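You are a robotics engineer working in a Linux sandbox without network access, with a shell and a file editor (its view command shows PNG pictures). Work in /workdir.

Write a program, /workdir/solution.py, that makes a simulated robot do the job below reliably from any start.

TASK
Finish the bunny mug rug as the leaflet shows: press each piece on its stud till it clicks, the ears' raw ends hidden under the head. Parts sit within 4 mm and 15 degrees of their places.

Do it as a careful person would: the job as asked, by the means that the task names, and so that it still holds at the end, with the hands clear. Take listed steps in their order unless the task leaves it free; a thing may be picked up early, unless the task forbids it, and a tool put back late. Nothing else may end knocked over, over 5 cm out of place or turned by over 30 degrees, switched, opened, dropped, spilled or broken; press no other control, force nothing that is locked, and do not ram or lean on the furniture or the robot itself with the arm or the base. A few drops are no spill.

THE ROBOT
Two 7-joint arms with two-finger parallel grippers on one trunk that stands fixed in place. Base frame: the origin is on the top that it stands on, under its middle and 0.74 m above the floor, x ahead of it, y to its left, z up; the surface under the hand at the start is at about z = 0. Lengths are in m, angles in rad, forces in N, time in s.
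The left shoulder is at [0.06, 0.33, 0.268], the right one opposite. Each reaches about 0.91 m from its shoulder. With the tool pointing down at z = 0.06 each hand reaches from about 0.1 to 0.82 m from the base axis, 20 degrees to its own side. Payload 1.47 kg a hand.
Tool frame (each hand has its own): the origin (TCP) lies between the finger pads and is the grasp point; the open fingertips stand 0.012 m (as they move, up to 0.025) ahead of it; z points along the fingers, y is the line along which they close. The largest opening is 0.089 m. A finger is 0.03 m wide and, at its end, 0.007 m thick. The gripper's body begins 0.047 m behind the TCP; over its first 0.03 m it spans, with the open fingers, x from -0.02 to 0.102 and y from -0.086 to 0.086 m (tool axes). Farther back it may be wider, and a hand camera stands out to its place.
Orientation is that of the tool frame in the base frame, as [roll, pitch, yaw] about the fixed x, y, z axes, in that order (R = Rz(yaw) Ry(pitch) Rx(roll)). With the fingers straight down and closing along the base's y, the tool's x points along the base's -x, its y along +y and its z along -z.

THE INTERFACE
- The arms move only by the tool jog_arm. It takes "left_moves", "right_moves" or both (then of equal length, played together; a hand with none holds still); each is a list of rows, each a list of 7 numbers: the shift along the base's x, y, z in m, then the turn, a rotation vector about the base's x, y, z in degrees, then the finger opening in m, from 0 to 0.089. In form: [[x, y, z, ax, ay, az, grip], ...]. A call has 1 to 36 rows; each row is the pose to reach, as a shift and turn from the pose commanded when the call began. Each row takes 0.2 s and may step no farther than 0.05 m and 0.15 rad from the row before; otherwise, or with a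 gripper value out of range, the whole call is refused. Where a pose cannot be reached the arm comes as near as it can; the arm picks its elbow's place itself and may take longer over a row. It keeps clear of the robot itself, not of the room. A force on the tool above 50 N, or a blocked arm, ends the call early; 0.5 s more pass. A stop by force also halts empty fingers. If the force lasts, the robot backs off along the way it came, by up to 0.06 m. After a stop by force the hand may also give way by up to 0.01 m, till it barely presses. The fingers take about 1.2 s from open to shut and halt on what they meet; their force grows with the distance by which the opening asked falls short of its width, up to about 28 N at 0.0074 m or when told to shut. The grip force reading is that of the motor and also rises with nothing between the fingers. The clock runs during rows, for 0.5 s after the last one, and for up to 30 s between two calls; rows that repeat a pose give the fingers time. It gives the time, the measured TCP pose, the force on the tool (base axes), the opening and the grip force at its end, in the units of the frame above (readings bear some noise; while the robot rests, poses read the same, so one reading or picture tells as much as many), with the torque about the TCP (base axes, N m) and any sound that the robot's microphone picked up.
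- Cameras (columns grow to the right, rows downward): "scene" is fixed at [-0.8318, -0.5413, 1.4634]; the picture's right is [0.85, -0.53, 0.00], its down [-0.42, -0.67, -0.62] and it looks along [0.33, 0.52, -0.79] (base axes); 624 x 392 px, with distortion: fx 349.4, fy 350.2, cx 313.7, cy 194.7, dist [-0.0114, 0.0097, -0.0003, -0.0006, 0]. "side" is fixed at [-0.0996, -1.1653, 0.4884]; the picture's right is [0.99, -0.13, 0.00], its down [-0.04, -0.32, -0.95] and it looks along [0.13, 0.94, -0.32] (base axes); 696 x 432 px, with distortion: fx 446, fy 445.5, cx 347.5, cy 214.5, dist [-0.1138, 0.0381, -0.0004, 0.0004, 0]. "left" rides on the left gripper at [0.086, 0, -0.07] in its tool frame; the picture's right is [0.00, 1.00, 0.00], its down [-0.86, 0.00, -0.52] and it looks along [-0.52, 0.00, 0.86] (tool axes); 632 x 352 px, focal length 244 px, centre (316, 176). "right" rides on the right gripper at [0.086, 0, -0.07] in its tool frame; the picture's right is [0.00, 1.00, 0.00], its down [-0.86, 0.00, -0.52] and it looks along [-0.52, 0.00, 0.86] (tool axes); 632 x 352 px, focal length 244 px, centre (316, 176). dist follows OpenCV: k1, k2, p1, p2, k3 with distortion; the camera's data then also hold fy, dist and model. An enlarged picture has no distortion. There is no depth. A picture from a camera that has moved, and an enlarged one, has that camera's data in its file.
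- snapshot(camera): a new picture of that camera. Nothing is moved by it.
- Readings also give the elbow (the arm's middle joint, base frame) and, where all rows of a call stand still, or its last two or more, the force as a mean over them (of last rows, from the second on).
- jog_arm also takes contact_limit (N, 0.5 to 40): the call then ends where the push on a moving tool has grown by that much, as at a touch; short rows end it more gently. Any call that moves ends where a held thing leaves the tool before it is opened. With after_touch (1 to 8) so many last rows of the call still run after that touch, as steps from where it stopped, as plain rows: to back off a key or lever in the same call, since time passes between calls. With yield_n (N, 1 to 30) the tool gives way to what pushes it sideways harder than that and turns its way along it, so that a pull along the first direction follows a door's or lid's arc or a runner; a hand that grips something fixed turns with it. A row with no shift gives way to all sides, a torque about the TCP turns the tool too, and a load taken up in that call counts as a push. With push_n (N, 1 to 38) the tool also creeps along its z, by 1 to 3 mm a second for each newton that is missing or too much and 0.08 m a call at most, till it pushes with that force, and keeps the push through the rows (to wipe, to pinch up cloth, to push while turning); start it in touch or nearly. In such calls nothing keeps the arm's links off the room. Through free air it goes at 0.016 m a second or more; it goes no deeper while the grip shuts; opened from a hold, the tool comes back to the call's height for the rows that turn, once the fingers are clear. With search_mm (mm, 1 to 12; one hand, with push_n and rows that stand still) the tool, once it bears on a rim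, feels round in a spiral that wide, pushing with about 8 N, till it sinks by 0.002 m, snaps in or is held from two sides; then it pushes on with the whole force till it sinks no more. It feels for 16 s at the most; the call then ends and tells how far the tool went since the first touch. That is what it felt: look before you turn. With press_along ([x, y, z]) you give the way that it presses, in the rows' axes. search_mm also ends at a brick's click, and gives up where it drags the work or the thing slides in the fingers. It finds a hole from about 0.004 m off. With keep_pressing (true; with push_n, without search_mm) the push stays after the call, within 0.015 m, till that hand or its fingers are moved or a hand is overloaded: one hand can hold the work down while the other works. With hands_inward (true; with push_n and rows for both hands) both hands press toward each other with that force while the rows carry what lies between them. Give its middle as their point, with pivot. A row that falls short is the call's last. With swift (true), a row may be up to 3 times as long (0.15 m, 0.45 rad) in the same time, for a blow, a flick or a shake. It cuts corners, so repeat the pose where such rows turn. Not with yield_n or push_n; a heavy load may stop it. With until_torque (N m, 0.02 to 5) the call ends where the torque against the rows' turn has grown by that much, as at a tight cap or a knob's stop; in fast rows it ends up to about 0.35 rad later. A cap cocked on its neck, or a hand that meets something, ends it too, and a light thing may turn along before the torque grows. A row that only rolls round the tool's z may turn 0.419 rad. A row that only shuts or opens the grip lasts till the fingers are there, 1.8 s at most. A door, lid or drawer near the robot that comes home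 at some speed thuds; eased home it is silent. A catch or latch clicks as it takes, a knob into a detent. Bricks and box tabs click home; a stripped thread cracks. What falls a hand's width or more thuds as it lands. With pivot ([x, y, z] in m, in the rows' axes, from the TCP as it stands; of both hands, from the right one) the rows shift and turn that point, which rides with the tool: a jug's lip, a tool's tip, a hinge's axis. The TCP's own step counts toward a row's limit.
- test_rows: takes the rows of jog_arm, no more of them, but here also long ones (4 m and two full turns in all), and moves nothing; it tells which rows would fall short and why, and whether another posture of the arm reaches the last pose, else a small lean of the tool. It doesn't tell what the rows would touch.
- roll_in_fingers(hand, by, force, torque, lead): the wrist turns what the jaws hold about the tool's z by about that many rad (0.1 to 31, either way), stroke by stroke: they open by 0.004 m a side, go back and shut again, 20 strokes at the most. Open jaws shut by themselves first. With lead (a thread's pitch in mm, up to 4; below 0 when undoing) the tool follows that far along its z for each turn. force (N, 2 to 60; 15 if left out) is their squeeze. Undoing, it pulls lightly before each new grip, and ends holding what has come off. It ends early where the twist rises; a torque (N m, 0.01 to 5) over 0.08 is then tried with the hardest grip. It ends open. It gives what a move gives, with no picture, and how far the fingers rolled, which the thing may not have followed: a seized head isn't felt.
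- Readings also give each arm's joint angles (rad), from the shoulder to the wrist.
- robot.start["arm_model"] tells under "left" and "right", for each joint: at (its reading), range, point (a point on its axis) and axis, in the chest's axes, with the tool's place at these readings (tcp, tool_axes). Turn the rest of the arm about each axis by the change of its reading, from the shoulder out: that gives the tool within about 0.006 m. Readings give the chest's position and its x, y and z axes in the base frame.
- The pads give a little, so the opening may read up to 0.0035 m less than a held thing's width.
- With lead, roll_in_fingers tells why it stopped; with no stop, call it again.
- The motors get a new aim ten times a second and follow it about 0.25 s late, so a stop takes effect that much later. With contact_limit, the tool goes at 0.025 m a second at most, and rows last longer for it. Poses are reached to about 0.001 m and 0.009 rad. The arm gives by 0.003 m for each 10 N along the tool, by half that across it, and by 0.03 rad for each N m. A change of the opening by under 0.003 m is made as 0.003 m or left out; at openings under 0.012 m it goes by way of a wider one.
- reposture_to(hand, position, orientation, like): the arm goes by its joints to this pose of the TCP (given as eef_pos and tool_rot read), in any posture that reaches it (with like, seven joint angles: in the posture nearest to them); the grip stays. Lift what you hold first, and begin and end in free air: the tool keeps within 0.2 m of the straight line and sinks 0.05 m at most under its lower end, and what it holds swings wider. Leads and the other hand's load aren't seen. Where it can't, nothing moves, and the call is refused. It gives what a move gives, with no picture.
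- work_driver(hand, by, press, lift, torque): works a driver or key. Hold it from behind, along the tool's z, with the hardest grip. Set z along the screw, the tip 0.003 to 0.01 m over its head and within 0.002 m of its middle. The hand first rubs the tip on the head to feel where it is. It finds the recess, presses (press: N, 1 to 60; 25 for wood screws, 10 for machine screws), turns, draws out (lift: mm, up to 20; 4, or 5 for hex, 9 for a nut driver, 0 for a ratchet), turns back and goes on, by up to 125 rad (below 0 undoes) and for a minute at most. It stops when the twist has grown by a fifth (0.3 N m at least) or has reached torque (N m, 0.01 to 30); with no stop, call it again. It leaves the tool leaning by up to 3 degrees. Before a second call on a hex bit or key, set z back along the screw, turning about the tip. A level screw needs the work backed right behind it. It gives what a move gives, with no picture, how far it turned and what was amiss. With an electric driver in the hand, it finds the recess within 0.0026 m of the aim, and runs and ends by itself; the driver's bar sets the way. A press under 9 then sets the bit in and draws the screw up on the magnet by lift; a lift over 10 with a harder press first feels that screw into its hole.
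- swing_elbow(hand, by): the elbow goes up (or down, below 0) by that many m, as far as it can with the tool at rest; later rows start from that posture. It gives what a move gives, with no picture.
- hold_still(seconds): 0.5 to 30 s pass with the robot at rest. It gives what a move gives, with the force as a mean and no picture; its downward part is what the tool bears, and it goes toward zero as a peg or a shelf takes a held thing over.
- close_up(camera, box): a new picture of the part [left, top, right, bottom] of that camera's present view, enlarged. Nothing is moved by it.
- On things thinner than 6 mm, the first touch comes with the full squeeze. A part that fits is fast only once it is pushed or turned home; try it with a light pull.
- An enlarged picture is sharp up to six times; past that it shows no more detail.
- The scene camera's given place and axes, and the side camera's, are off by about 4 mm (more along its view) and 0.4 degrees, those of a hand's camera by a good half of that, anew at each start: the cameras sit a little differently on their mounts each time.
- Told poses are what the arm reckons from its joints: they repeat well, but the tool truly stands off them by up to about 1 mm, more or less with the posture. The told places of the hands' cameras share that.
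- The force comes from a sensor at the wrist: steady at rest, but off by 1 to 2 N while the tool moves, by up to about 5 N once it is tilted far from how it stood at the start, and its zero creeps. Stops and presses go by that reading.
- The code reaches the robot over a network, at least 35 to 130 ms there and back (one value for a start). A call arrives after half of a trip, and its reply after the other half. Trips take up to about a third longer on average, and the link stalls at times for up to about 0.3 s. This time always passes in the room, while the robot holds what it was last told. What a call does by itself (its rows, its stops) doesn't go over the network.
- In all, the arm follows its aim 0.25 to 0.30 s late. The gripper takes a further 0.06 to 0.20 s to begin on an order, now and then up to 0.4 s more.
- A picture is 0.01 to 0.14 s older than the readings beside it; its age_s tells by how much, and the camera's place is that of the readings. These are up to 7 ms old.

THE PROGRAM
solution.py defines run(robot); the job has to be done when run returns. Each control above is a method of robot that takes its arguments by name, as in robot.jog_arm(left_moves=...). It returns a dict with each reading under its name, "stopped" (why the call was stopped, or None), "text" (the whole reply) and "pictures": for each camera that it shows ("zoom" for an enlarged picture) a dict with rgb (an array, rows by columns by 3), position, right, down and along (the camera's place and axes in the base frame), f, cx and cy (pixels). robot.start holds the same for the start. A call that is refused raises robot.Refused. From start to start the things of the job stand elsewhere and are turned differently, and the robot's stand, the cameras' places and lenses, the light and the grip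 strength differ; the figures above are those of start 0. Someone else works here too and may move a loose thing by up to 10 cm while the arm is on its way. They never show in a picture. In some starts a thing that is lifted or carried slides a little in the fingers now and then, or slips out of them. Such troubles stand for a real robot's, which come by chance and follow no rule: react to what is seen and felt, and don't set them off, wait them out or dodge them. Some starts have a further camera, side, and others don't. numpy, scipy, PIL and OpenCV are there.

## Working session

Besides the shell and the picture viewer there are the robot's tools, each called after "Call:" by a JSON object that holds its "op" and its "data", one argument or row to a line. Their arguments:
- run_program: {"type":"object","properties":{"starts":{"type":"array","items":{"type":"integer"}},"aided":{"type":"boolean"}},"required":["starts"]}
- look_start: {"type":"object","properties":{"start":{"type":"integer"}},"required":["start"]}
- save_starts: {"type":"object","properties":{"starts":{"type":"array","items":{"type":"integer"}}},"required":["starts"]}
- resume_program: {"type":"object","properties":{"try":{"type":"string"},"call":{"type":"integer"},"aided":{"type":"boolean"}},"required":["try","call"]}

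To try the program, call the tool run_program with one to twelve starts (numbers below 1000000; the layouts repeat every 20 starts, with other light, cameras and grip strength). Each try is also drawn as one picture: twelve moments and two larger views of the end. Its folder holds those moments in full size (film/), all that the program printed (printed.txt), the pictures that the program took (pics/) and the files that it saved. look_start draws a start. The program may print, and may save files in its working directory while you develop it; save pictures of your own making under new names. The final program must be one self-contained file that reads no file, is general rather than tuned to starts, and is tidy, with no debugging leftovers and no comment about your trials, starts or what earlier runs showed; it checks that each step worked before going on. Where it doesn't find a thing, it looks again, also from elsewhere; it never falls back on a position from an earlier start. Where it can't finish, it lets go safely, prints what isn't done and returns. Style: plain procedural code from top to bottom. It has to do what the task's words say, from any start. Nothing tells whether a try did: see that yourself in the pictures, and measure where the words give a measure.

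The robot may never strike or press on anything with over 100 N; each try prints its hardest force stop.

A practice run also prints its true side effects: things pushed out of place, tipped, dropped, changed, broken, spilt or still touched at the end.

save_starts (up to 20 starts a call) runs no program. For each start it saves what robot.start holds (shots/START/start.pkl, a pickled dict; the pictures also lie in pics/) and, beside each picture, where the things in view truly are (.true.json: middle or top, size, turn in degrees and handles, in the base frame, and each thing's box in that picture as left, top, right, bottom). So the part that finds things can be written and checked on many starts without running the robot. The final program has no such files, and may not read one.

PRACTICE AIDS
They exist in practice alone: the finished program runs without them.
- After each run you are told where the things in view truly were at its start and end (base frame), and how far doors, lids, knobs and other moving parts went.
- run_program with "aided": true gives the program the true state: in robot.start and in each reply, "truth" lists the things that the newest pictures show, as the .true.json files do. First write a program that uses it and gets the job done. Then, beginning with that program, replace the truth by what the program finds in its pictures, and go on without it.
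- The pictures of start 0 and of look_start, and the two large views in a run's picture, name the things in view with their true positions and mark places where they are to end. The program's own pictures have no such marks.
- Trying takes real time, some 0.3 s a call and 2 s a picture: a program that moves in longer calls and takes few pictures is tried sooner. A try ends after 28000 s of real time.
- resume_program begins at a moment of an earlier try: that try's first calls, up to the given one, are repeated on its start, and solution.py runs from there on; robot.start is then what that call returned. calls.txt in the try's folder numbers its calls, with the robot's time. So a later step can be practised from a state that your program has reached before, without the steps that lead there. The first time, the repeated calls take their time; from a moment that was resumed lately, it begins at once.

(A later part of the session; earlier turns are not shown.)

```bash
cd /workdir && sed -n 260,720p solution.py
```

```text
STEPS = [
    dict(EAR_STEP, name="left ear", stud=(4.1, 82.8, 6.1)),
    dict(EAR_STEP, name="right ear", stud=(4.1, 41.0, 6.1), floor=0.013),
    dict(STEP, name="head", kind="head", stud=(-27.8, 61.9, 17.0), turn=np.pi / 2, spread=0.03),
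    dict(STEP, name="nose", kind="nose", on="head", stud=(-7.05, 0, 10.4), grip=(-7, 0), press=-5.0),
    dict(STEP, name="left eye", kind="eye", on="head", stud=(7.85, 18.85, 10.4), grip=(0, 7), turn=np.pi / 2),
    dict(STEP, name="right eye", kind="eye", on="head", stud=(7.85, -18.85, 10.4), grip=(0, -7), turn=np.pi / 2),
    dict(STEP, name="left paw", kind="paw", stud=(-75.6, 107.7, 6.1), grip=(-3, 0)),
    dict(STEP, name="right paw", kind="paw", stud=(-75.6, 16.1, 6.1), grip=(-3, 0)),
    dict(STEP, name="carrot", kind="carrot", stud=(34.9, -11.9, 6.1), grip=(12, 0)),
    dict(STEP, name="bow", kind="bow", stud=(-75.6, 61.9, 6.1), grip=(-3, 0), lift=0.006, floor=0.0115, press=-4.0),
]


# ---------------------------------------------------------------- seeing

def tones(rgb):
    """Two measures of hue that shade doesn't change, and a weak one of brightness."""
    return np.log(np.asarray(rgb, np.float32) + 8) @ TONES.T


def as_shown(colour, cast):
    """A colour's tones in a camera with that cast, whose brightest channels may be burnt out."""
    logs = (np.float32(COLOURS[colour][:3]) + cast) @ np.linalg.inv(TONES).T
    return np.minimum(logs, np.log(np.float32(255 + 8))) @ TONES.T


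def prepared(picture):
    """A picture as a view: its tones, with its camera's place, axes and lens."""
    axes = Rotation.from_matrix(np.array([picture["right"], picture["down"], picture["along"]]).T).as_matrix()
    smooth = cv2.GaussianBlur(picture["rgb"].astype(np.float32), (0, 0), 0.7)
    return dict(tones=tones(smooth), eye=np.array(picture["position"]), axes=axes, f=picture["f"],
                centre=np.array([picture["cx"], picture["cy"]]) - 0.5)


def remounted(view, mount):
    """The view with its camera shifted and turned on its mount."""
    turn = Rotation.from_rotvec(mount[3:]).as_matrix()
    return dict(view, eye=view["eye"] + view["axes"] @ mount[:3], axes=view["axes"] @ turn)


def project(view, points):
    local = (points - view["eye"]) @ view["axes"]
    return view["centre"] + view["f"] * local[..., :2] / np.maximum(local[..., 2:], 1e-3)


def sample(image, pixels):
    """The image at these pixels, NaN outside it."""
    pixels = pixels.astype(np.float32)
    return cv2.remap(image, pixels[..., 0], pixels[..., 1], cv2.INTER_LINEAR, borderValue=(np.nan,) * 3)


def look(job, hand, aim=None, span=None):
    """A view from a hand's camera, its colour cast told by the mat; given an aim, an enlargement span high there."""
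    if aim is None:
        reply = call(job, "snapshot", camera=hand)
    else:
        here, axes = tool(job, hand)
        lens = job["robot"].start["pictures"][hand]
        whole = np.array(lens["rgb"].shape[1::-1])
        local = ((aim - here) @ axes - CAMERA_AT) @ CAMERA_AXES
        size = whole / np.clip(whole[1] / lens["f"] * local[2] / span, 1, 6)
        corner = np.clip(whole / 2 + lens["f"] * local[:2] / local[2] - size / 2, 0, whole - size)
        reply = call(job, "close_up", camera=hand, box=[int(value) for value in (*corner, *(corner + size))])
    view = remounted(prepared(reply["pictures"][hand if aim is None else "zoom"]), job["mount"].get(hand, np.zeros(6)))
    mat = view["tones"][(view["tones"][..., 0] < -0.35) & (np.abs(view["tones"][..., 1]) < 0.25)]
    if len(mat) > 20000:
        job["cast"][hand] = np.median(mat, axis=0) - COLOURS["mat"][:3]
    hidden = finger_mask(view, *tool(job, hand), job["reading"][hand + "_width"])
    return dict(view, hidden=hidden, cast=job["cast"].get(hand, np.zeros(3)))


def finger_mask(view, here, axes, opening):
    mask = np.zeros(view["tones"].shape[:2], np.float32)
    for side in (-1, 1):
        finger = np.array([(x, side * (opening / 2 + out), tip_reach(opening) - back)
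                           for x in (-0.016, 0.016) for out, back in ((0, 0), (0.008, 0), (0, 0.055), (0.04, 0.075))])
        cv2.fillConvexPoly(mask, cv2.convexHull(project(view, here + finger @ axes.T).astype(np.int32)), 1)
    return mask


def rim(outline, spacing):
    """Evenly spaced points round an outline and their outward normals."""
    closed = np.vstack([outline, outline[:1]])
    length = np.append(0, np.cumsum(np.linalg.norm(np.diff(closed, axis=0), axis=1)))
    count = max(int(length[-1] / spacing), 24)
    along = (np.arange(count) + 0.5) * length[-1] / count
    behind, points, ahead = (np.stack([np.interp(along + on, length, axis, period=length[-1]) for axis in closed.T], 1)
                             for on in (-0.3, 0, 0.3))
    tangent = ahead - behind
    return points, tangent[:, ::-1] * [1, -1] / np.linalg.norm(tangent, axis=1)[:, None]


def on_level(points, height=0.0):
    return np.column_stack([points, np.full(len(points), height)])


def placed(pose, points):
    """Points of a drawing (mm) in the base frame. A pose is x, y, z, yaw, pitch, roll and two stretches."""
    return pose[:3] + Rotation.from_euler("ZYX", pose[3:6]).apply(points * np.append(1 + pose[6:8], 1) / 1000)


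def covered(view, things):
    """The view with what these things hide masked out."""
    mask = view["hidden"].copy()
    for kind, pose in things:
        body = np.vstack([on_level(SHAPES[kind]["outline"], z) for z in (0, 11)])
        cv2.fillConvexPoly(mask, cv2.convexHull(project(view, placed(pose, body)).astype(np.int32)), 1)
    return dict(view, hidden=mask)


def edges(shape, pose, eye):
    """The silhouette and the marks' rims as seen from the eye: points, outward normals, and which rim each is on."""
    spacing = 0.8 + np.ptp(shape["outline"], axis=0).min() / 100
    flat, normal = rim(shape["outline"], spacing)
    sight = Rotation.from_euler("ZYX", pose[3:6]).inv().apply(eye - pose[:3]) * 1000 - on_level(flat)
    height, inset = np.array(shape["profile"], float).T
    ring = np.argmin(inset + np.outer((sight[:, :2] * normal).sum(1) / sight[:, 2], height), axis=1)
    parts = [(np.column_stack([flat - normal * inset[ring, None], height[ring]]), normal)]
    for _, level, outline in shape["marks"]:
        flat, normal = rim(outline, spacing)
        parts.append((on_level(flat, level), normal))
    points, normals = (np.vstack(part) for part in zip(*parts))
    return points, on_level(normals), np.repeat(np.arange(len(parts)), [len(part[0]) for part in parts])


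def trace(view, shape, pose, reach):
    """Looks for each edge point within reach (mm) of where the pose puts it."""
    points, normals, rims = edges(shape, pose, view["eye"])
    world = placed(pose, points)
    pixels = project(view, world)
    tangent = project(view, placed(pose, points + np.cross([0, 0, 0.1], normals))) - pixels
    across = tangent[:, ::-1] * [-1, 1] / np.maximum(np.linalg.norm(tangent, axis=1), 1e-9)[:, None]
    per_mm = view["f"] / np.maximum((world - view["eye"]) @ view["axes"][:, 2], 0.02) / 1000
    step = np.maximum(per_mm * reach / 12, 0.25)
    offsets = np.arange(-12, 13)
    lines = pixels[:, None] + np.outer(step, offsets)[..., None] * across[:, None]
    nudge = (np.maximum(per_mm * 0.2, 0.9)[:, None] * across)[:, None]
    outside, inside, inner = (sample(view["tones"], lines + times * nudge) for times in (1, -1, -2.2))
    strength = np.linalg.norm(outside - inside, axis=-1)
    clear = (sample(view["hidden"], lines) == 0).all(1)
    seen = clear & np.isfinite(strength).all(1) & np.isfinite(inner).all((1, 2))
    colours = [shape["colour"]] + [colour for colour, _, _ in shape["marks"]]
    usual = np.array([COLOURS[colour][:3] for colour in colours])[rims, None]
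    strength = np.nan_to_num(strength)
    score = np.nan_to_num(np.sqrt(strength) / (1 + (np.linalg.norm(inner - usual, axis=-1) / 0.25) ** 2))
    peaks = (strength >= np.roll(strength, 1, 1)) & (strength > np.roll(strength, -1, 1))
    peaks &= (np.abs(offsets) < 12) & (strength > 0.04)
    best = np.argmax(score * peaks * np.exp(-(offsets / 14) ** 2), axis=1)
    rows = np.arange(len(best))
    found = seen & peaks[rows, best]
    before, peak, after = (strength[rows, np.clip(best + k, 0, 24)] for k in (-1, 0, 1))
    offset = (offsets[best] + 0.5 * (before - after) / np.minimum(before - 2 * peak + after, -1e-6)) * step
    weight = np.clip(score[rows, best] / 0.4, 0, 1)
    return dict(points=points[found], pixels=(pixels + offset[:, None] * across)[found],
                across=(across / per_mm[:, None])[found], weight=weight[found], seen=seen.sum())


def misses(view, traced, pose):
    """How far (mm) the traced edge points lie outside the drawing."""
    return ((traced["pixels"] - project(view, placed(pose, traced["points"]))) * traced["across"]).sum(1)


def fit(views, shape, guess, doubt, reaches, mount_doubt=np.zeros(6)):
    """Lays a drawing on the edges in the views. doubt is the guess's error, 0 for what is known.

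    Returns the pose, the share of the edges in sight that match, and the correction of the camera's mount."""
    start, spread = np.append(guess, np.zeros(6)), np.append(doubt, mount_doubt)
    free = spread > 0
    units = np.zeros(free.sum())

    def unpack(units):
        values = start.copy()
        values[free] += units * spread[free]
        return values[:8], values[8:]

    def errors(units, traces, soft):
        pose, mount = unpack(units)
        miss = np.concatenate([misses(remounted(view, mount), traced, pose) for view, traced in zip(views, traces)])
        weight = np.concatenate([traced["weight"] for traced in traces])
        return np.append(weight * np.sign(miss) * np.sqrt(np.log1p((miss / soft) ** 2)) * soft / 0.5, units)

    for reach in reaches:
        pose, mount = unpack(units)
        traces = [trace(remounted(view, mount), shape, pose, reach) for view in views]
        units = least_squares(errors, units, args=(traces, reach / 3), max_nfev=12).x
    pose, mount = unpack(units)
    hits = sum((np.abs(misses(remounted(view, mount), traced, pose)) < 0.4) @ np.sqrt(traced["weight"])
               for view, traced in zip(views, traces))
    return pose, hits / max(sum(traced["seen"] for traced in traces), 16), mount


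# ---------------------------------------------------------------- finding things

def plan_view(views, frame, corner, size):
    """The tones in the plane of a pose and their cast, each cell from the view that stands nearest to it."""
    cells = np.stack(np.meshgrid(*(np.arange(count) for count in np.ceil(size / CELL)), indexing="ij"), -1)
    level = placed(frame, on_level(1000 * (corner + CELL * cells).reshape(-1, 2))).reshape(*cells.shape[:2], 3)
    plan, nearest = np.full((*cells.shape[:2], 6), np.nan, np.float32), np.full(cells.shape[:2], np.inf)
    for view in views:
        pixels = project(view, level)
        distance = np.linalg.norm(level - view["eye"], axis=-1)
        better = (sample(cv2.dilate(view["hidden"], np.ones((13, 13))), pixels) == 0) & (distance < nearest)
        plan[better, :3], plan[better, 3:] = sample(view["tones"], pixels)[better], view["cast"]
        nearest[better] = distance[better]
    return plan


def likeness(plan, colour):
    """How well each cell has that colour, from 0 to 1; a little for cells that are out of sight."""
    hue_spread, light_spread = COLOURS[colour][3:]
    gap = (plan[..., :3] - as_shown(colour, plan[..., 3:])) / [hue_spread, hue_spread, light_spread]
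    return np.nan_to_num(np.exp(-0.5 * (gap ** 2).sum(-1)), nan=0.25).astype(np.float32)


def stencils(shape):
    """A drawing as a mask of cells for each of its colours; under None, the ground round it."""
    half = int((np.linalg.norm(shape["outline"], axis=1).max() + 8) / (1000 * CELL))

    def filled(outline):
        corners = np.round(16 * (4 * (outline[:, ::-1] / (1000 * CELL) + half) + 1.5)).astype(np.int32)
        return cv2.fillPoly(np.zeros((8 * half + 4,) * 2, np.uint8), [corners], 1, shift=4)

    inside = filled(shape["outline"])
    inward, outward = (cv2.distanceTransform(part, cv2.DIST_L2, 5) for part in (inside, 1 - inside))
    depth = (inward - outward) * 250 * CELL
    parts = {None: (depth < -3) & (depth > -7), shape["colour"]: (depth > 0) & (depth < shape.get("border", np.inf))}
    if "fill" in shape:
        parts[shape["fill"]] = depth > shape["border"]
    for colour, _, outline in shape["marks"]:
        mark = filled(outline) > 0
        parts = {other: part & ~mark for other, part in parts.items()}
        parts[colour] = parts.get(colour, False) | mark
    return {colour: cv2.resize(part.astype(np.float32), (2 * half + 1,) * 2, interpolation=cv2.INTER_AREA)
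            for colour, part in parts.items()}


def candidates(plan, corner, kind, count):
    """The places (x, y, yaw) at which a drawing's colours match the plan view best, each with its score."""
    shape = SHAPES[kind]
    parts = stencils(shape)
    maps = {colour: likeness(plan, colour) for colour in parts if colour}
    grounds = [likeness(plan, colour) for colour in {"mat", "table", "tan", "cream"} - {shape["colour"]}]
    maps[None] = np.max(grounds + [0.3 * (1 - maps[shape["colour"]])], axis=0)
    half = len(parts[None]) // 2
    best, best_yaw = np.zeros(plan.shape[:2]), np.zeros(plan.shape[:2])
    for yaw in np.linspace(0, 360, min(4 * (half // 2 + 3), 144) if shape["marks"] else 1, endpoint=False):
        score = np.ones(plan.shape[:2], np.float32)
        for colour, part in parts.items():
            turned = cv2.warpAffine(part, cv2.getRotationMatrix2D((half, half), yaw, 1), part.shape)
            score *= cv2.filter2D(maps[colour], -1, turned / turned.sum(), borderType=cv2.BORDER_CONSTANT).clip(0)
        best_yaw[score > best], best = yaw, np.maximum(best, score)
    found = []
    for _ in range(count):
        cell = np.unravel_index(np.argmax(best), best.shape)
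        x, y, yaw = *(corner + CELL * np.array(cell)), np.radians(best_yaw[cell])
        found.append((best[cell] ** (1 / len(parts)), np.array([x, y, yaw])))
        taken = [np.round((outline_of(kind, flat_pose(x, y, 0, yaw)) - corner)[:, ::-1] / CELL).astype(np.int32)]
        cv2.polylines(cv2.fillPoly(best, taken, 0), taken, True, 0, 12)
    return found


def span_of(kind):
    return np.ptp(SHAPES[kind]["outline"], axis=0).max() / 1000 + 0.04


def best_fit(view, kind, guess, doubt):
    """The pose of a thing within a few mm of the guess, and its match. doubt is for z, pitch, roll and stretches."""
    shape = SHAPES[kind]
    doubt = np.array([0.003, 0.003, doubt[0], 0.06 * bool(shape["marks"]), *doubt[1:]])
    searches = [np.geomspace(reach, 0.6, count) for reach, count in ((1.5, 3), (3, 4), (6, 5))]
    fits = [fit([view], shape, guess, doubt, reaches) for reaches in searches]
    for aside in np.arange(6) * np.pi / 3:
        if kind == "rug" and max(match for _, match, _ in fits) < 0.75:
            fits.append(fit([view], shape, guess + 0.009 * np.pad(heading(aside), (0, 5)), doubt, searches[-1]))
    return max(fits, key=lambda result: result[1])[:2]


def confirm(view, kind, guess, doubt):
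    """The pose of a thing that is seen near the guess, or None."""
    pose, match = best_fit(view, kind, guess, doubt)
    return pose if match > 0.35 else None


def look_at(job, hand, kind, guess):
    return look(job, hand, guess[:3] + [0, 0, 0.008], span_of(kind))


def count_near(things, kind, pose):
    return sum(other == kind and np.hypot(*(pose - spot)[:2]) < 0.015 for other, spot in things)


def locate(view, kind, guess, unlikely):
    """Searches for a loose piece round the guess, minding the unlikely places; gives its pose, or None."""
    corner = np.full(2, -span_of(kind) / 2 - 0.01)
    plan = plan_view([view], raised(guess, 0.01), corner, -2 * corner)
    symmetry, options = SHAPES[kind]["symmetry"], []
    for score, (x, y, yaw) in candidates(plan, corner, kind, 6):
        if score > 0.25:
            turned = guess[3] + wrap(yaw * symmetry) / symmetry
            rough = flat_pose(*placed(guess, 1000 * np.array([x, y, 0])), turned)
            pose, match = best_fit(view, kind, rough, (0.003 if guess[2] > MAT_TOP else 0.0003, 0.08, 0.08, 0, 0))
            if score + match > 0.85:
                options.append((score + match - 0.3 * count_near(unlikely, kind, pose), pose))
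    return max(options, key=lambda option: option[0])[1] if options else None


def outline_of(kind, pose):
    return placed(pose, on_level(rim(SHAPES[kind]["outline"], 3)[0]))[:, :2]


def depth_in(outline, point):
    """How far a point lies inside an outline; below 0 outside it."""
    x, y = (1000 * float(value) for value in point[:2])
    return cv2.pointPolygonTest((1000 * outline).astype(np.float32), (x, y), True) / 1000


def top_of(kind, pose):
    return pose[2] + SHAPES[kind]["profile"][-1][0] / 1000


def flat_pose(x, y, z, yaw):
    return np.array([x, y, z, yaw, 0, 0, 0, 0], float)


def raised(pose, by):
    return pose + [0, 0, by, 0, 0, 0, 0, 0]


def seat_on(base, step):
    """The pose that a step's piece is to have on a base with this pose."""
    return flat_pose(*placed(base, np.array(step["stud"]) - [SHAPES[step["kind"]]["socket"], 0, 0]), base[3])


def base_of(job, step):
    if step["on"] == "rug":
        return job["rug"]
    return seat(job, next(other for other in STEPS if other["kind"] == step["on"]))


def seat(job, step):
    return seat_on(base_of(job, step), step)


def assembly(job):
    return [("rug", job["rug"])] + [(step["kind"], seat(job, step)) for step in job["done"]]


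def lying_on(job, kind):
    """The pieces that have been fitted after the thing of that kind."""
    things = assembly(job)
    return things[[other for other, _ in things].index(kind) + 1:]


def lying_at(job, x, y, yaw):
    """The pose of a loose piece that lies there on the table, the mat or the work."""
    heights = [top_of(kind, pose) for kind, pose in assembly(job) if depth_in(outline_of(kind, pose), (x, y)) > 0]
    return flat_pose(x, y, max(heights + [MAT_TOP if depth_in(job["mat"], (x, y)) > 0 else 0.0]), yaw)


def loose_besides(job, piece):
    return [(other["kind"], other["pose"]) for other in job["loose"] if other is not piece]


def twins(job, kind):
    """The fitted pieces of that kind, which a loose one could be mistaken for."""
    return [(other, pose) for other, pose in assembly(job) if other == kind]


def find_loose(job, views, plan, kind):
    """The likeliest poses of the loose pieces of one kind, by their colours in the plan and their edges in the views.

    A find counts for more on the bare mat, and for less where such a piece is fitted or has turned out not to be."""
    fitted, found = twins(job, kind), []
    views = [covered(view, fitted) for view in views]
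    doubt = np.array([0.003, 0.003, 0.002, 0.08 * bool(SHAPES[kind]["marks"]), 0.08, 0.08, 0, 0])
    options = [(score, lying_at(job, *place)) for score, place in candidates(plan, FIELD[0], kind, 80)]
    off_mat, on_mat = ([option for option in options if (option[1][2] > 0) == on] for on in (False, True))
    for score, rough in on_mat[:7] + off_mat[:4]:
        showing = [view for view in views if sample(view["hidden"], project(view, rough[None, None, :3])) == 0]
        fits = [(rough, 0.0)]
        for view in sorted(showing, key=lambda view: np.linalg.norm(view["eye"] - rough[:3]))[:3]:
            parallax = (view["eye"] - rough[:3])[:2] * (rough[2] - MAT_TOP) / view["eye"][2]
            fits.append(fit([view], SHAPES[kind], rough + np.pad(parallax, (0, 6)), doubt, (5, 2.5, 1.2, 0.8))[:2])
        pose, match = max(fits, key=lambda result: result[1])
        letdowns = count_near(fitted + job["mistaken"], kind, pose)
        found.append((score + match + 0.2 * (rough[2] == MAT_TOP) - 0.3 * letdowns, lying_at(job, *pose[[0, 1, 3]])))
    found.sort(key=lambda option: -option[0])
    return [pose for _, pose in found[:sum(step["kind"] == kind for step in STEPS) - len(fitted)]]


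def search_plan(job, views):
    """The plan view at the height of the pieces' tops, without the leaflet and the robot's posts."""
    corner, size = FIELD
    plan = plan_view(views, flat_pose(0, 0, 0.012, 0), corner, size)
    plan[int((job["leaflet"] + 0.03 - corner[0]) / CELL):] = np.nan
    cells = corner + CELL * np.moveaxis(np.indices(plan.shape[:2]), 0, -1)
    for post in posts(job):
        plan[np.linalg.norm(cells - post, axis=-1) < 0.075] = np.nan
    return plan


def survey(job):
    """Looks the table over from above, from other places each time, and lists the mat, the rug and the loose pieces."""
    views, again = [], job["surveys"]
    job["surveys"] += 1
    for hand in sorted(SIDE, key=lambda hand: hand != job["hand"]):
        call_up(job, hand)
        job["grip"][hand] = WIDEST
        axes = upright(SIDE[hand] * (-1) ** again * np.pi / 2, 0.35)
        for y in SIDE[hand] * np.array([0.11, 0.33, 0.55]) - 0.05 + 0.05 * (again % 3 - 1) * bool(again):
            eye = np.array([0.33, y, 0.32]) + 0.03 * heading(yaw_and_lean(axes)[0])
            travel(job, hand, eye - axes @ CAMERA_AT, axes)
            views += [look(job, hand, eye + 0.32 * axes @ CAMERA_AXES @ [x, -0.19, 1], 0.34) for x in (-0.5, 0.5)]
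    corner, size = FIELD
    mat = likeness(plan_view(views, flat_pose(0, 0, MAT_TOP, 0), corner, size), "mat") > 0.4
    mat = cv2.morphologyEx(mat.astype(np.uint8), cv2.MORPH_OPEN, np.ones((7, 7)))
    if mat.sum() * CELL ** 2 < 0.05:
        return
    job["mat"] = corner + CELL * cv2.boxPoints(cv2.minAreaRect(np.argwhere(mat).astype(np.float32)))
    job["leaflet"] = job["mat"][:, 0].max() + 0.01
    plan = search_plan(job, views)
    (score, (x, y, yaw)), = candidates(plan, corner, "rug", 1)
    if score < 0.35:
        return
    doubt = np.array([0.005, 0.005, 0, 0.03, 0, 0, 0, 0])
    job["rug"] = fit(views, SHAPES["rug"], flat_pose(x, y, MAT_TOP, yaw), doubt, (6, 4, 2))[0]
    kinds = sorted({step["kind"] for step in STEPS if step not in job["done"]})
    job["loose"] = [dict(kind=kind, pose=pose, found=pose)
                    for kind in kinds for pose in find_loose(job, views, plan, kind)]
    job["known"] = True


def calibrate(job, hand):
    """Finds how a hand's camera sits on its mount, from four sides of the rug."""
    views, middle = [], at_height(job["rug"], 0.009)
    for yaw, lean in ((SIDE[hand] * np.pi / 2, 0.3), (np.pi, 0.0), (-SIDE[hand] * np.pi / 2, 0.3), (0.0, 0.0)):
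        axes = upright(yaw, lean)
        travel(job, hand, middle + [0, 0, 0.19] - (0.08 - 0.2 * lean) * heading(yaw) - axes @ CAMERA_AT, axes)
        views.append(covered(look(job, hand, middle, 0.24), lying_on(job, "rug")))
    rug, match, mount = fit(views, SHAPES["rug"], job["rug"], np.array([0.005, 0.005, 0.0002, 0.02, 0, 0, 0, 0]),
                            (6, 3, 1.5, 0.8, 0.8), np.repeat([0.003, 0.005], 3))
    if match > 0.45:
        job["rug"], job["mount"][hand] = rug, mount
    return hand in job["mount"]


def is_matt(view, kind, pose):
    """A button's dome shows highlights; its flat back doesn't."""
    face = np.vstack([SHAPES[kind]["outline"] * share for share in (0.25, 0.4, 0.55, 0.65, 0.72)])
    face = placed(pose, on_level(face, DOMED[-1][0]))
    return np.std(sample(view["tones"], project(view, face)[None])[..., 2]) / 0.3 < SHAPES[kind]["gloss"]


def dome_direction(job, hand, piece):
    """Looks at a button aslant and from straight above; gives the direction in which its dome points."""
    kind, pose, shape = piece["kind"], piece["pose"], SHAPES[piece["kind"]]
    view = look_at(job, hand, kind, pose)
    standing = confirm(view, kind, pose, (0.0003, 0, 0, 0, 0))
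    if standing is not None and is_matt(view, kind, standing):
        return np.array([0.0, 0.0, -1.0])
```

```bash
cd /workdir && sed -n 720,1200p solution.py
```

```text
        return np.array([0.0, 0.0, -1.0])
    axes = upright(yaw_and_lean(tool(job, hand)[1])[0], 0.35)
    travel(job, hand, pose[:3] + [0, 0, 0.19] - axes @ CAMERA_AT, axes)
    view = look_at(job, hand, kind, pose)
    radius, doubt = shape["outline"].max(), np.array([0.003, 0.003, 0, 0.3, 0, 0, 0, 0])
    section = mirrored([(height - DOMED[-1][0] / 2, radius - inset) for height, inset in DOMED[::-1]])
    toppled = dict(shape, outline=section, profile=[(radius, 0.0)])
    fits = [fit([view], drawing, flat_pose(*pose[:3], yaw), doubt, (5, 2.5, 1.2, 0.6)) + (drawing,)
            for drawing, count in ((shape, 1), (toppled, 12)) for yaw in np.arange(count) * 2 * np.pi / count]
    seen, _, _, drawing = max(fits, key=lambda result: result[1])
    if drawing is shape:
        return np.array([0.0, 0.0, 1.0])
    piece["pose"] = flat_pose(*seen[:3], 0.0)
    return heading(seen[3])


# ---------------------------------------------------------------- choosing grasps

def room_map(job, piece, height):
    """For each cell of the table, how far it is to a thing, other than this piece, that stands above that height."""
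    corner, size = FIELD
    free = np.ones(np.ceil(size / CELL).astype(int), np.uint8)
    for kind, pose in assembly(job) + loose_besides(job, piece):
        if top_of(kind, pose) > height:
            cv2.fillPoly(free, [np.round((outline_of(kind, pose) - corner)[:, ::-1] / CELL).astype(np.int32)], 0)
    return cv2.distanceTransform(free, cv2.DIST_L2, 5) * CELL


def room_at(room, points):
    cells = np.clip(np.round((points[..., :2] - FIELD[0]) / CELL).astype(int), 0, np.array(room.shape) - 1)
    return room[cells[..., 0], cells[..., 1]]


def strain(job, hand, position, axes, opening):
    """Grows as a tool pose nears the limits of the arm, the robot's posts or the leaflet; endless beyond them."""
    distance, bearing, wrist = posture(job, hand, position, yaw_and_lean(axes)[0])
    foot, outward = job["foot"][hand], heading(bearing)[:2]
    corners = [(x, side * y, -0.047) for side in (-1, 0, 1) for x, y in ((-0.02, 0.042 + opening / 2), (0.11, 0.04))]
    body = position + np.array(corners) @ axes.T
    margins = np.array([
        0.68 - distance,                                                            # the arm's length
        (2.7 - abs(wrist)) / 10,                                                    # the wrist's turn
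        np.hypot(*((position - 0.25 * axes[:, 2])[:2] - foot)) - 0.185,             # the elbow's fold
        np.hypot(*(foot + np.clip(-foot @ outward, 0, distance) * outward)) - 0.08,  # the arm beside the trunk
        np.hypot(*(position[:2] - foot * [1, -1])) - 0.18,                          # the other arm
        min(np.hypot(*(body[:, :2] - post).T).min() for post in posts(job)) - 0.10,
        job["leaflet"] - 0.012 - (body[:, 0] - 0.72 * body[:, 2]).max()])
    return np.exp(-margins / 0.03).sum() if margins.min() > 0 else np.inf


def grasp_at(hand, kind, pose, grip, turn, lift, lean=0.0):
    """The grasp of a piece at a point of its drawing; leaning fingers take it near their lower corner."""
    across = heading(turn + np.pi / 2)[:2]
    outline = rim(SHAPES[kind]["outline"], 1)[0] - grip
    between = outline[np.abs(outline @ heading(turn)[:2]) < 15] @ across
    width = np.ptp(between) / 1000
    point = placed(pose, np.append(grip + across * (between.max() + between.min()) / 2, 0))
    axes = upright(pose[3] + turn, lean)
    position = at_height(point, pose[2] + lift) - axes @ [-0.012 * np.sign(lean), 0, tip_reach(width - 0.003)]
    return dict(hand=hand, pose=pose, position=position, axes=axes, width=width, opening=width + 0.010,
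                hover=at_height(position + (pose[:3] - point) / 2, pose[2] + HOVER))


def grasp_cost(job, grasp):
    hand, axes = grasp["hand"], grasp["axes"]
    turn = np.linalg.norm(shift_to(job, hand, grasp["position"], axes)[3:])
    failures = sum(other["hand"] == hand and np.linalg.norm(other["position"] - grasp["position"]) < 0.02
                   and np.trace(other["axes"].T @ axes) > 2.95 for other in job["failed"])
    way_in = [grasp["hover"] + [ahead, 0, 0] for ahead in np.arange(0, max(0.2 - grasp["hover"][0], 0.01), 0.04)]
    return (max(strain(job, hand, spot, axes, grasp["opening"]) for spot in way_in + [grasp["position"]])
            + 0.3 * (hand != job["hand"] or turn > 10) + 0.2 * (hand != job["hand"]) + 5 * failures)


def finger_room(room, grasp, between=False):
    """The room under the open fingertips, or under the space between them."""
    reach = grasp["opening"] / 2
    across = np.linspace(-reach, reach, 9) if between else (-reach - 0.007, -reach, reach, reach + 0.007)
    tips = np.array([(x, y, tip_reach(grasp["opening"])) for x in np.linspace(-0.015, 0.015, 7) for y in across])
    return room_at(room, grasp["position"] + tips @ grasp["axes"].T)


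def fitting_grasp(job, step, pose, room):
    """The best grasp with which a piece can go straight onto its stud, if it lies flat and there is one."""
    kind, options = step["kind"], []
    if pose[2] != MAT_TOP or depth_in(job["mat"], pose) < 0.008 or room_at(room, outline_of(kind, pose)).min() == 0:
        return None
    symmetry = SHAPES[kind]["symmetry"]
    for hand, flip in product(SIDE, (0, np.pi)):
        hold = step["grip"], step["turn"] + flip, step["lift"]
        end = grasp_at(hand, kind, seat(job, step), *hold)
        end_cost = strain(job, hand, end["position"], end["axes"], end["opening"]) + 0.25 * (kind == "ear" and flip > 0)
        for spin in np.arange(symmetry) * 2 * np.pi / symmetry:
            grasp = grasp_at(hand, kind, flat_pose(*pose[:2], MAT_TOP, pose[3] + spin), *hold)
            if min(finger_room(room, grasp).min(), finger_room(room, grasp, between=True).min()) > 0.002:
                options.append((grasp_cost(job, grasp) + end_cost, grasp))
    cost, grasp = min(options, key=lambda option: option[0], default=(np.inf, None))
    return dict(grasp, fits=True) if cost < 5 else None


def any_grasp(job, step, piece, room):
    """The best grasp for moving a piece to a handier place."""
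    kind, pose, options = piece["kind"], flat_pose(*piece["pose"][:4]), []
    outline, turns = SHAPES[kind]["outline"], np.radians(np.arange(0, 360, 15))
    narrowest, reach = np.ptp(outline, axis=0).min() / 1000, max(outline[:, 0].max() - 11, 0) // 24
    holds = [((along, 0), turn, 0.018) for along in 24 * np.arange(-reach, reach + 1) for turn in turns]
    holds += [(step["grip"], step["turn"] + flip, WIDEST) for flip in (0, np.pi)]
    holds = [(*hold, lean) for hold in holds for lean in (0.0, -0.26, -0.42, 0.35)]
    if narrowest < 0.02:
        holds += [(aside * heading(turn)[:2], turn, 0.018, 0.0) for aside in (-11, 11) for turn in turns]
    higher, tall = room_map(job, piece, pose[2] + 0.013), room_map(job, piece, 0.028)
    for (grip, turn, allowed, lean), hand in product(holds, SIDE):
        grasp = grasp_at(hand, kind, pose, grip, turn, 0.003, lean)
        excess = max(grasp["width"] - narrowest, 0)
        heel = np.array([(x, y, -0.047) for x in (0.07, 0.11) for y in (-0.04, 0, 0.04)]) @ grasp["axes"].T
        if excess < allowed and (lean >= 0 or room_at(tall, grasp["position"] + heel).min() > 0.02):
            crowding = (20 * np.maximum(1 - finger_room(room, grasp) / 0.004, 0).mean()
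                        + 20 * (finger_room(room, grasp, between=True) < 0.001).mean()
                        + 25 * (finger_room(higher, grasp).min() < 0.001))
            cost = grasp_cost(job, grasp) + 60 * excess + 2 * abs(lean) + np.hypot(*grip) / 100 + crowding
            options.append((cost, dict(grasp, width=grasp["width"] - excess * (allowed < WIDEST), fits=False)))
    cost, grasp = min(options, key=lambda option: option[0])
    return grasp if np.isfinite(cost) else None


def tipping_grasp(job, hand, piece, dome):
    """A grasp from which leaning the hand over turns a button's dome upward, or failing that, a quarter turn on."""
    wanted, options = np.arctan2(-dome[1], -dome[0]), []
    lift, lean, aside = (0.001, -0.2, 0.02) if dome[2] else (0.003, 0.0, 0.009)
    for turn in np.arange(12) * np.pi / 6 if dome[2] else (wanted, wanted + np.pi):
        grasp = grasp_at(hand, piece["kind"], flat_pose(*piece["pose"][:3], 0.0), (0, 0), turn, lift, lean)
        grasp["position"] -= aside * heading(turn)
        options.append((grasp_cost(job, grasp) + 2 * (dome @ heading(turn) > 0), dict(grasp, fits=False)))
    return min(options, key=lambda option: option[0])[1]


def choose_grasp(job, step, piece):
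    room = room_map(job, piece, piece["pose"][2] + 0.002)
    return fitting_grasp(job, step, piece["pose"], room) or any_grasp(job, step, piece, room)


def free_spot(job, step, piece, hand, tip):
    """A tool pose that lays the held piece on free mat near by, if possible so that it can be fitted from there."""
    here, now = tool(job, hand)
    pose, room = carried(job, hand), room_map(job, piece, MAT_TOP)
    yaw, lean = yaw_and_lean(now)
    lean, width = TIPPED if tip else lean, job["reading"][hand + "_width"]
    height = MAT_TOP + 0.0005 - (upright(yaw, lean) @ [-0.015 * np.sign(lean), 0, tip_reach(width)])[2]
    low, high = job["mat"].min(0) + 0.03, job["mat"].max(0) - 0.03
    spots = np.array(list(product(*(np.arange(low[k], high[k], 0.015) for k in (0, 1)))))
    options = []
    for turn in np.radians(np.arange(-150, 181, 30)):
        footprint = outline_of(piece["kind"], flat_pose(0, 0, 0, pose[3] + turn))
        if tip:
            footprint = np.vstack([footprint, np.outer([0.02, 0.04, 0.06, 0.08], heading(yaw + turn)[:2])])
        clearance = room_at(room, spots[:, None] + footprint).min(1)
        cost = np.hypot(*(spots - pose[:2]).T) + 0.02 * abs(turn) + 30 * np.maximum(0.025 - clearance, 0)
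        options += [(cost[k], spots[k], turn) for k in np.flatnonzero(clearance > 0.008)]
    reachable = []
    for _, spot, turn in sorted(options, key=lambda option: option[0]):
        axes = upright(yaw + turn, lean)
        position = at_height(np.append(spot, 0) - axes @ now.T @ (pose[:3] - here), height)
        distance, _, wrist = posture(job, hand, position, yaw + turn)
        awkward = tip and (distance > 0.52 or abs(wrist) > 0.6)
        if not awkward and strain(job, hand, position, axes, width + 0.012) < 0.8:
            reachable.append((position, axes))
            grasp = fitting_grasp(job, step, flat_pose(*spot, MAT_TOP, pose[3] + turn), room)
            if grasp and grasp_cost(job, grasp) < 1.2:
                return position, axes
            if len(reachable) > 300:
                break
    return reachable[0] if reachable else (at_height(here, MAT_TOP + tip_reach(width)), now)


# ---------------------------------------------------------------- handling the pieces

def keep_in_hand(job, hand, piece, pose):
    here, axes = tool(job, hand)
    turn = axes.T @ Rotation.from_euler("ZYX", pose[3:6]).as_matrix()
    job["hold"] = dict(piece=piece, offset=(pose[:3] - here) @ axes, turn=turn, stretch=pose[6:])


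def carried(job, hand):
    """The pose of the piece in the fingers."""
    (here, axes), hold = tool(job, hand), job["hold"]
    angles = Rotation.from_matrix(axes @ hold["turn"]).as_euler("ZYX")
    return np.concatenate([here + axes @ hold["offset"], angles, hold["stretch"]])


def released(job, hand):
    """The piece has left the fingers, and is taken to lie under them."""
    if job["hold"]:
        job["hold"]["piece"]["pose"] = lying_at(job, *carried(job, hand)[[0, 1, 3]])
    job["hold"] = None


def holding(job, hand):
    reading = job["reading"]
    return bool(job["hold"]) and reading[hand + "_width"] > 0.006 and reading[hand + "_gripper_force"] > 1.5


def push_on(job, hand):
    """The upward force on the tool."""
    return job["reading"][hand + "_wrist_force"][2]


def socket_of(kind, pose):
    return placed(pose, np.array([SHAPES[kind]["socket"], 0, 0]))


def lower(job, hand, position, axes, step, limit):
    """Goes down till the tool touches something or is there."""
    for _ in range(3):
        before = tool(job, hand)[0][2]
        if move(job, hand, (position, axes), step=step, contact_limit=limit) or before - tool(job, hand)[0][2] < 0.001:
            break


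def let_go(job, hand, opening):
    released(job, hand)
    set_grip(job, hand, opening)
    here, axes = tool(job, hand)
    move(job, hand, (here + [0, 0, 0.015], axes), step=0.005)


def approach(job, step, piece):
    """Hovers over a piece and looks at it, till the grasp that suits it best is the one at hand."""
    kind, seen_from, settled = piece["kind"], None, False
    for attempt in range(6):
        grasp = choose_grasp(job, step, piece)
        if grasp is None:
            job["mistaken"].append((kind, piece["pose"]))
            return None
        hand, guess = grasp["hand"], piece["pose"]
        way = shift_to(job, hand, grasp["hover"], grasp["axes"])
        at_hand = settled and np.linalg.norm(way[:3]) < 0.02 and np.linalg.norm(way[3:]) < 20
        if hand == seen_from and (at_hand or attempt > 2):
            return grasp
        call_up(job, hand)
        if hand not in job["mount"] and not calibrate(job, hand):
            return None
        job["grip"][hand] = min(grasp["opening"] + 0.012, WIDEST)
        if not travel(job, hand, grasp["hover"], grasp["axes"], HOVER):
            job["failed"].append(grasp)
            continue
        view = covered(look_at(job, hand, kind, guess), twins(job, kind))
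        pose = locate(view, kind, guess, job["mistaken"] + loose_besides(job, piece))
        if pose is None:
            job["mistaken"] += [(kind, guess)] * (piece["found"] is guess)
            return None
        piece["pose"], seen_from = lying_at(job, *pose[[0, 1, 3]]), hand
        settled = abs(piece["pose"][2] - guess[2]) < 0.004
    return None


def pick(job, piece, grasp):
    """Takes a piece up; tells whether it is in the fingers, and nothing hangs from it."""
    hand, position, axes, pose = grasp["hand"], grasp["position"], grasp["axes"], grasp["pose"]
    opening = job["grip"][hand] = min(grasp["opening"], WIDEST)
    move(job, hand, (at_height(position, grasp["hover"][2]), axes), (position + [0, 0, 0.035], axes))
    idle = push_on(job, hand)
    # Fingers grow longer as they shut, so in a tight place they first feel whether there is room for that.
    growth = 0 if grasp["fits"] else axes[:, 2] * (tip_reach(grasp["width"] - 0.006) - tip_reach(opening))
    lower(job, hand, position + growth, axes, 0.004, 4)
    short = shift_to(job, hand, position + growth, axes)[:3]
    if np.hypot(*short[:2]) < 0.003 and -short[2] < (0.002 if grasp["fits"] else 0.01):
        if not grasp["fits"]:
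            move(job, hand, (tool(job, hand)[0] - growth, axes))
        set_grip(job, hand, grasp["width"] - SQUEEZE)
        squash = min((job["reading"][hand + "_width"] + 0.0005) / grasp["width"] - 1, 0)
        across = Rotation.from_euler("z", -pose[3]).apply(axes[:, 1])[:2]
        keep_in_hand(job, hand, piece, np.append(pose[:6], squash * across ** 2 * ("soft" in SHAPES[piece["kind"]])))
        if not holding(job, hand):
            job["mistaken"] += [(piece["kind"], pose), (piece["kind"], piece["found"])]
            job["known"] = False
    if holding(job, hand):
        if grasp["fits"]:
            see_held(job, hand, piece)
        move(job, hand, (position + [0, 0, 0.015], axes), step=0.005)
        move(job, hand, (at_height(position, max(position[2] + 0.025, CARRY)), axes))
        if holding(job, hand) and (grasp["fits"] or idle - push_on(job, hand) < TOO_HEAVY):
            return True
        if job["hold"]:
            lower(job, hand, position, axes, 0.004, 4)
    job["failed"].append(grasp)
    let_go(job, hand, opening)
    return False


def see_held(job, hand, piece):
    """Looks at how the piece sits in the fingers; tells whether it has stayed where it last was."""
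    kind, before = piece["kind"], carried(job, hand)
    give = 0.03 * ("soft" in SHAPES[kind])
    pose = confirm(look_at(job, hand, kind, before), kind, before, (0.0003, 0.02, 0.01, give, give))
    if pose is not None:
        keep_in_hand(job, hand, piece, pose)
    return pose is not None and abs((pose[:3] - before[:3]) @ tool(job, hand)[1][:, 0]) < 0.0018


def see_seat(job, hand, step, pose):
    """Looks past a step's piece, at this pose, to what bears its stud; gives the pose that it is to have, or None."""
    kind, guess = step["on"], base_of(job, step)
    view = covered(look_at(job, hand, kind, guess), lying_on(job, kind) + [(step["kind"], pose)])
    tilt = 0.001 / span_of(kind)
    base = confirm(view, kind, guess, (0.001, tilt, tilt, 0, 0))
    if base is None:
        job["known"] = False
        return None
    if kind == "rug":
        job["rug"] = flat_pose(*base[:4])
    return seat_on(base, step)


def over_seat(job, hand, kind, target, dip=0.0):
    """The tool pose that brings the held piece to the target, socket on stud, its socket's end tipped down by dip."""
    here, now = tool(job, hand)
    pose = carried(job, hand)
    yaw = yaw_and_lean(now)[0] + wrap(target[3] - pose[3])
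    axes = upright(yaw, -dip * np.cos(yaw - target[3]))
    return socket_of(kind, target) - axes @ now.T @ (socket_of(kind, pose) - here), axes


def put_down(job, step, piece, hand, tip):
    """Lays the held piece on a free spot of the mat; with tip, the hand leans far over to do so."""
    lean = yaw_and_lean(tool(job, hand)[1])[1]
    position, axes = free_spot(job, step, piece, hand, tip)
    above = position + [0, 0, 0.065 if tip else 0.03], upright(yaw_and_lean(axes)[0], lean)
    travel(job, hand, *above, CARRY)
    if tip:
        move(job, hand, (above[0], axes), (position + [0, 0, 0.02], axes))
    if job["hold"]:
        lower(job, hand, position, axes, 0.003, 3)
    let_go(job, hand, job["reading"][hand + "_width"] + 0.014)
    if tip:
        move(job, hand, (above[0], axes), above)


def set_on_stud(job, step, piece, grasp):
    """Carries the piece over its stud, lines it up by sight and lets it down; tells whether it got that far."""
    hand, kind = grasp["hand"], step["kind"]
    position, axes = over_seat(job, hand, kind, seat(job, step))
    if not travel(job, hand, at_height(position, CARRY), axes, CARRY):
        job["failed"].append(grasp)
        return False
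    for height, dip in ((0.013, 0.0), (0.008, step["dip"])):
        target = see_seat(job, hand, step, carried(job, hand)) if holding(job, hand) else None
        if target is None or not see_held(job, hand, piece):
            return False
        position, axes = over_seat(job, hand, kind, target, dip)
        level = at_height(position, tool(job, hand)[0][2])
        if not move(job, hand, (level, axes), (position + [0, 0, height], axes), step=0.01):
            return False
    floor = target[2] + step["floor"] + tip_reach(job["reading"][hand + "_width"])
    lower(job, hand, at_height(position, max(position[2] - 0.002, floor)), axes, 0.002, 3)
    if tool(job, hand)[0][2] > max(position[2] + 0.0045, floor + 0.002):
        job["upset"].add(kind)
        return False
    let_go(job, hand, grasp["width"] + 0.004)
    piece["pose"] = target
    return True


def press(job, hand, position, axes):
    """Pushes down step by step, keeping to the spot, till a click or a firm push; then eases off the way it came."""
    clicks, pushed, idle = job["clicks"], np.zeros(6), push_on(job, hand)
    while job["clicks"] == clicks and push_on(job, hand) - idle < FIRM_PUSH and pushed[2] > -0.03:
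        shift = shift_to(job, hand, at_height(position, tool(job, hand)[0][2] - 0.0025), axes)
        pushed += shift
        if jog(job, hand, [shift / 2, shift, shift]):
            break
    easing = [-pushed * share for share in (0.25, 0.5, 0.75, 1.0)]
    jog(job, hand, easing + [[0, 0, rise, 0, 0, 0] - pushed for rise in (0.003, 0.01, 0.02)])


def press_home(job, step, piece, hand):
    """Checks that the piece sits true on its stud and presses it with the fingertips; tells whether it clicked."""
    kind, clicks, axes = step["kind"], job["clicks"], upright(yaw_and_lean(tool(job, hand)[1])[0])
    job["grip"][hand] = min(job["grip"][hand] + 0.02, WIDEST)
    move(job, hand, (piece["pose"][:3] + [0, 0, 0.075], axes))
    target = see_seat(job, hand, step, piece["pose"])
    view = look_at(job, hand, kind, piece["pose"])
    pose = confirm(view, kind, raised(piece["pose"], 0.001), (0.0005, 0.03, 0.03, 0, 0))
    if target is None or pose is None:
        return False
    piece["pose"] = lying_at(job, *pose[[0, 1, 3]])
    miss, twist = np.hypot(*(socket_of(kind, pose) - socket_of(kind, target))[:2]), abs(wrap(pose[3] - target[3]))
    if miss > 0.0025 or twist > (0.05 if kind == "ear" else 0.12):
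        return False
    spot = placed(target, np.array([SHAPES[kind]["socket"] + step["press"], 0, 0]))
    position = at_height(spot, top_of(kind, target) + tip_reach(step["spread"]))
    set_grip(job, hand, step["spread"])
    move(job, hand, (at_height(position, tool(job, hand)[0][2]), axes), (position + [0, 0, 0.009], axes))
    lower(job, hand, position - [0, 0, 0.002], axes, 0.002, 3)
    if job["clicks"] == clicks:
        press(job, hand, position, axes)
    return job["clicks"] > clicks


def try_step(job, step):
    """One go at a step: fits its piece, moves it to where it can be taken better, or rights it."""
    kind, place = step["kind"], seat(job, step)
    pieces = [piece for piece in job["loose"] if piece["kind"] == kind]
    piece = min(pieces, key=lambda piece: np.hypot(*(piece["pose"] - place)[:2]))
    grasp, tip = approach(job, step, piece), False
    if grasp is None:
        job["known"] = False
        return
    hand = grasp["hand"]
    if grasp["fits"] and kind in job["upset"] and "gloss" in SHAPES[kind]:
        dome = dome_direction(job, hand, piece)
        if dome[2] < 1:
            grasp, tip = tipping_grasp(job, hand, piece, dome), True
            travel(job, hand, grasp["hover"], grasp["axes"], HOVER)
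    if not pick(job, piece, grasp):
        return
    clicks = job["clicks"]
    if grasp["fits"] and set_on_stud(job, step, piece, grasp):
        if job["clicks"] > clicks or press_home(job, step, piece, hand):
            job["loose"] = [other for other in job["loose"] if other is not piece]
            job["done"].append(step)
        else:
            job["upset"].add(kind)
    elif job["hold"]:
        put_down(job, step, piece, hand, tip)


def do_step(job, step):
    """Tries a step till its piece has clicked, looking the table over whenever something isn't where it was."""
    for _ in range(TRIES):
        if not job["known"]:
            survey(job)
        if job["known"]:
            try_step(job, step)
        if step in job["done"]:
            return True
    return False


def inspect(job):
    """Looks at the finished work from above; gives the names of the pieces that aren't seen in their places."""
    hand, amiss = job["hand"], []
    axes = upright(SIDE[hand] * np.pi / 2, 0.35)
    job["grip"][hand] = WIDEST
    travel(job, hand, seat(job, STEPS[2])[:3] + [0, 0, 0.17] - axes @ CAMERA_AT, axes)
    view = covered(look_at(job, hand, "rug", job["rug"]), lying_on(job, "rug"))
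    rug = confirm(view, "rug", job["rug"], (0.001, 0, 0, 0, 0))
    if rug is None:
        return ["rug"]
    job["rug"] = rug
    for step in STEPS:
        kind, target = step["kind"], seat(job, step)
        higher = [(other, pose) for other, pose in assembly(job) if pose[2] > target[2] + 0.005]
        pose = confirm(covered(look_at(job, hand, kind, target), higher), kind, target, (0.0005, 0.02, 0.02, 0, 0))
        if pose is None or np.linalg.norm((pose - target)[:3]) > MAX_MISS or abs(wrap(pose[3] - target[3])) > MAX_TWIST:
            amiss.append(step["name"])
    return amiss


def clear_off(job):
    """Sets down whatever is still in the fingers and takes the hand away from the work."""
    hand = job["hand"]
    if job["hold"]:
        here, axes = tool(job, hand)
        lower(job, hand, at_height(here, tip_reach(0)), axes, 0.004, 3)
        let_go(job, hand, job["grip"][hand] + 2 * SQUEEZE)
    park(job, hand)


def run(robot):
    job = dict(robot=robot, reading=robot.start, hand="left", grip=dict.fromkeys(SIDE, WIDEST), hold=None, clicks=0,
               foot={hand: np.array(robot.start["arm_model"][hand]["point"][0][:2]) for hand in SIDE}, mount={},
               cast={}, leaflet=0.5, known=False, surveys=0, loose=[], done=[], failed=[], mistaken=[], upset=set())
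    try:
        if all(do_step(job, step) for step in STEPS):
            amiss = inspect(job)
            print("Every piece has clicked. Not seen in place:", ", ".join(amiss) or "none")
    except robot.Refused as refusal:
        print("The robot refused a call:", refusal)
    with suppress(robot.Refused):
        clear_off(job)
    if len(job["done"]) < len(STEPS):
        print("Not done:", ", ".join(step["name"] for step in STEPS if step not in job["done"]))
```

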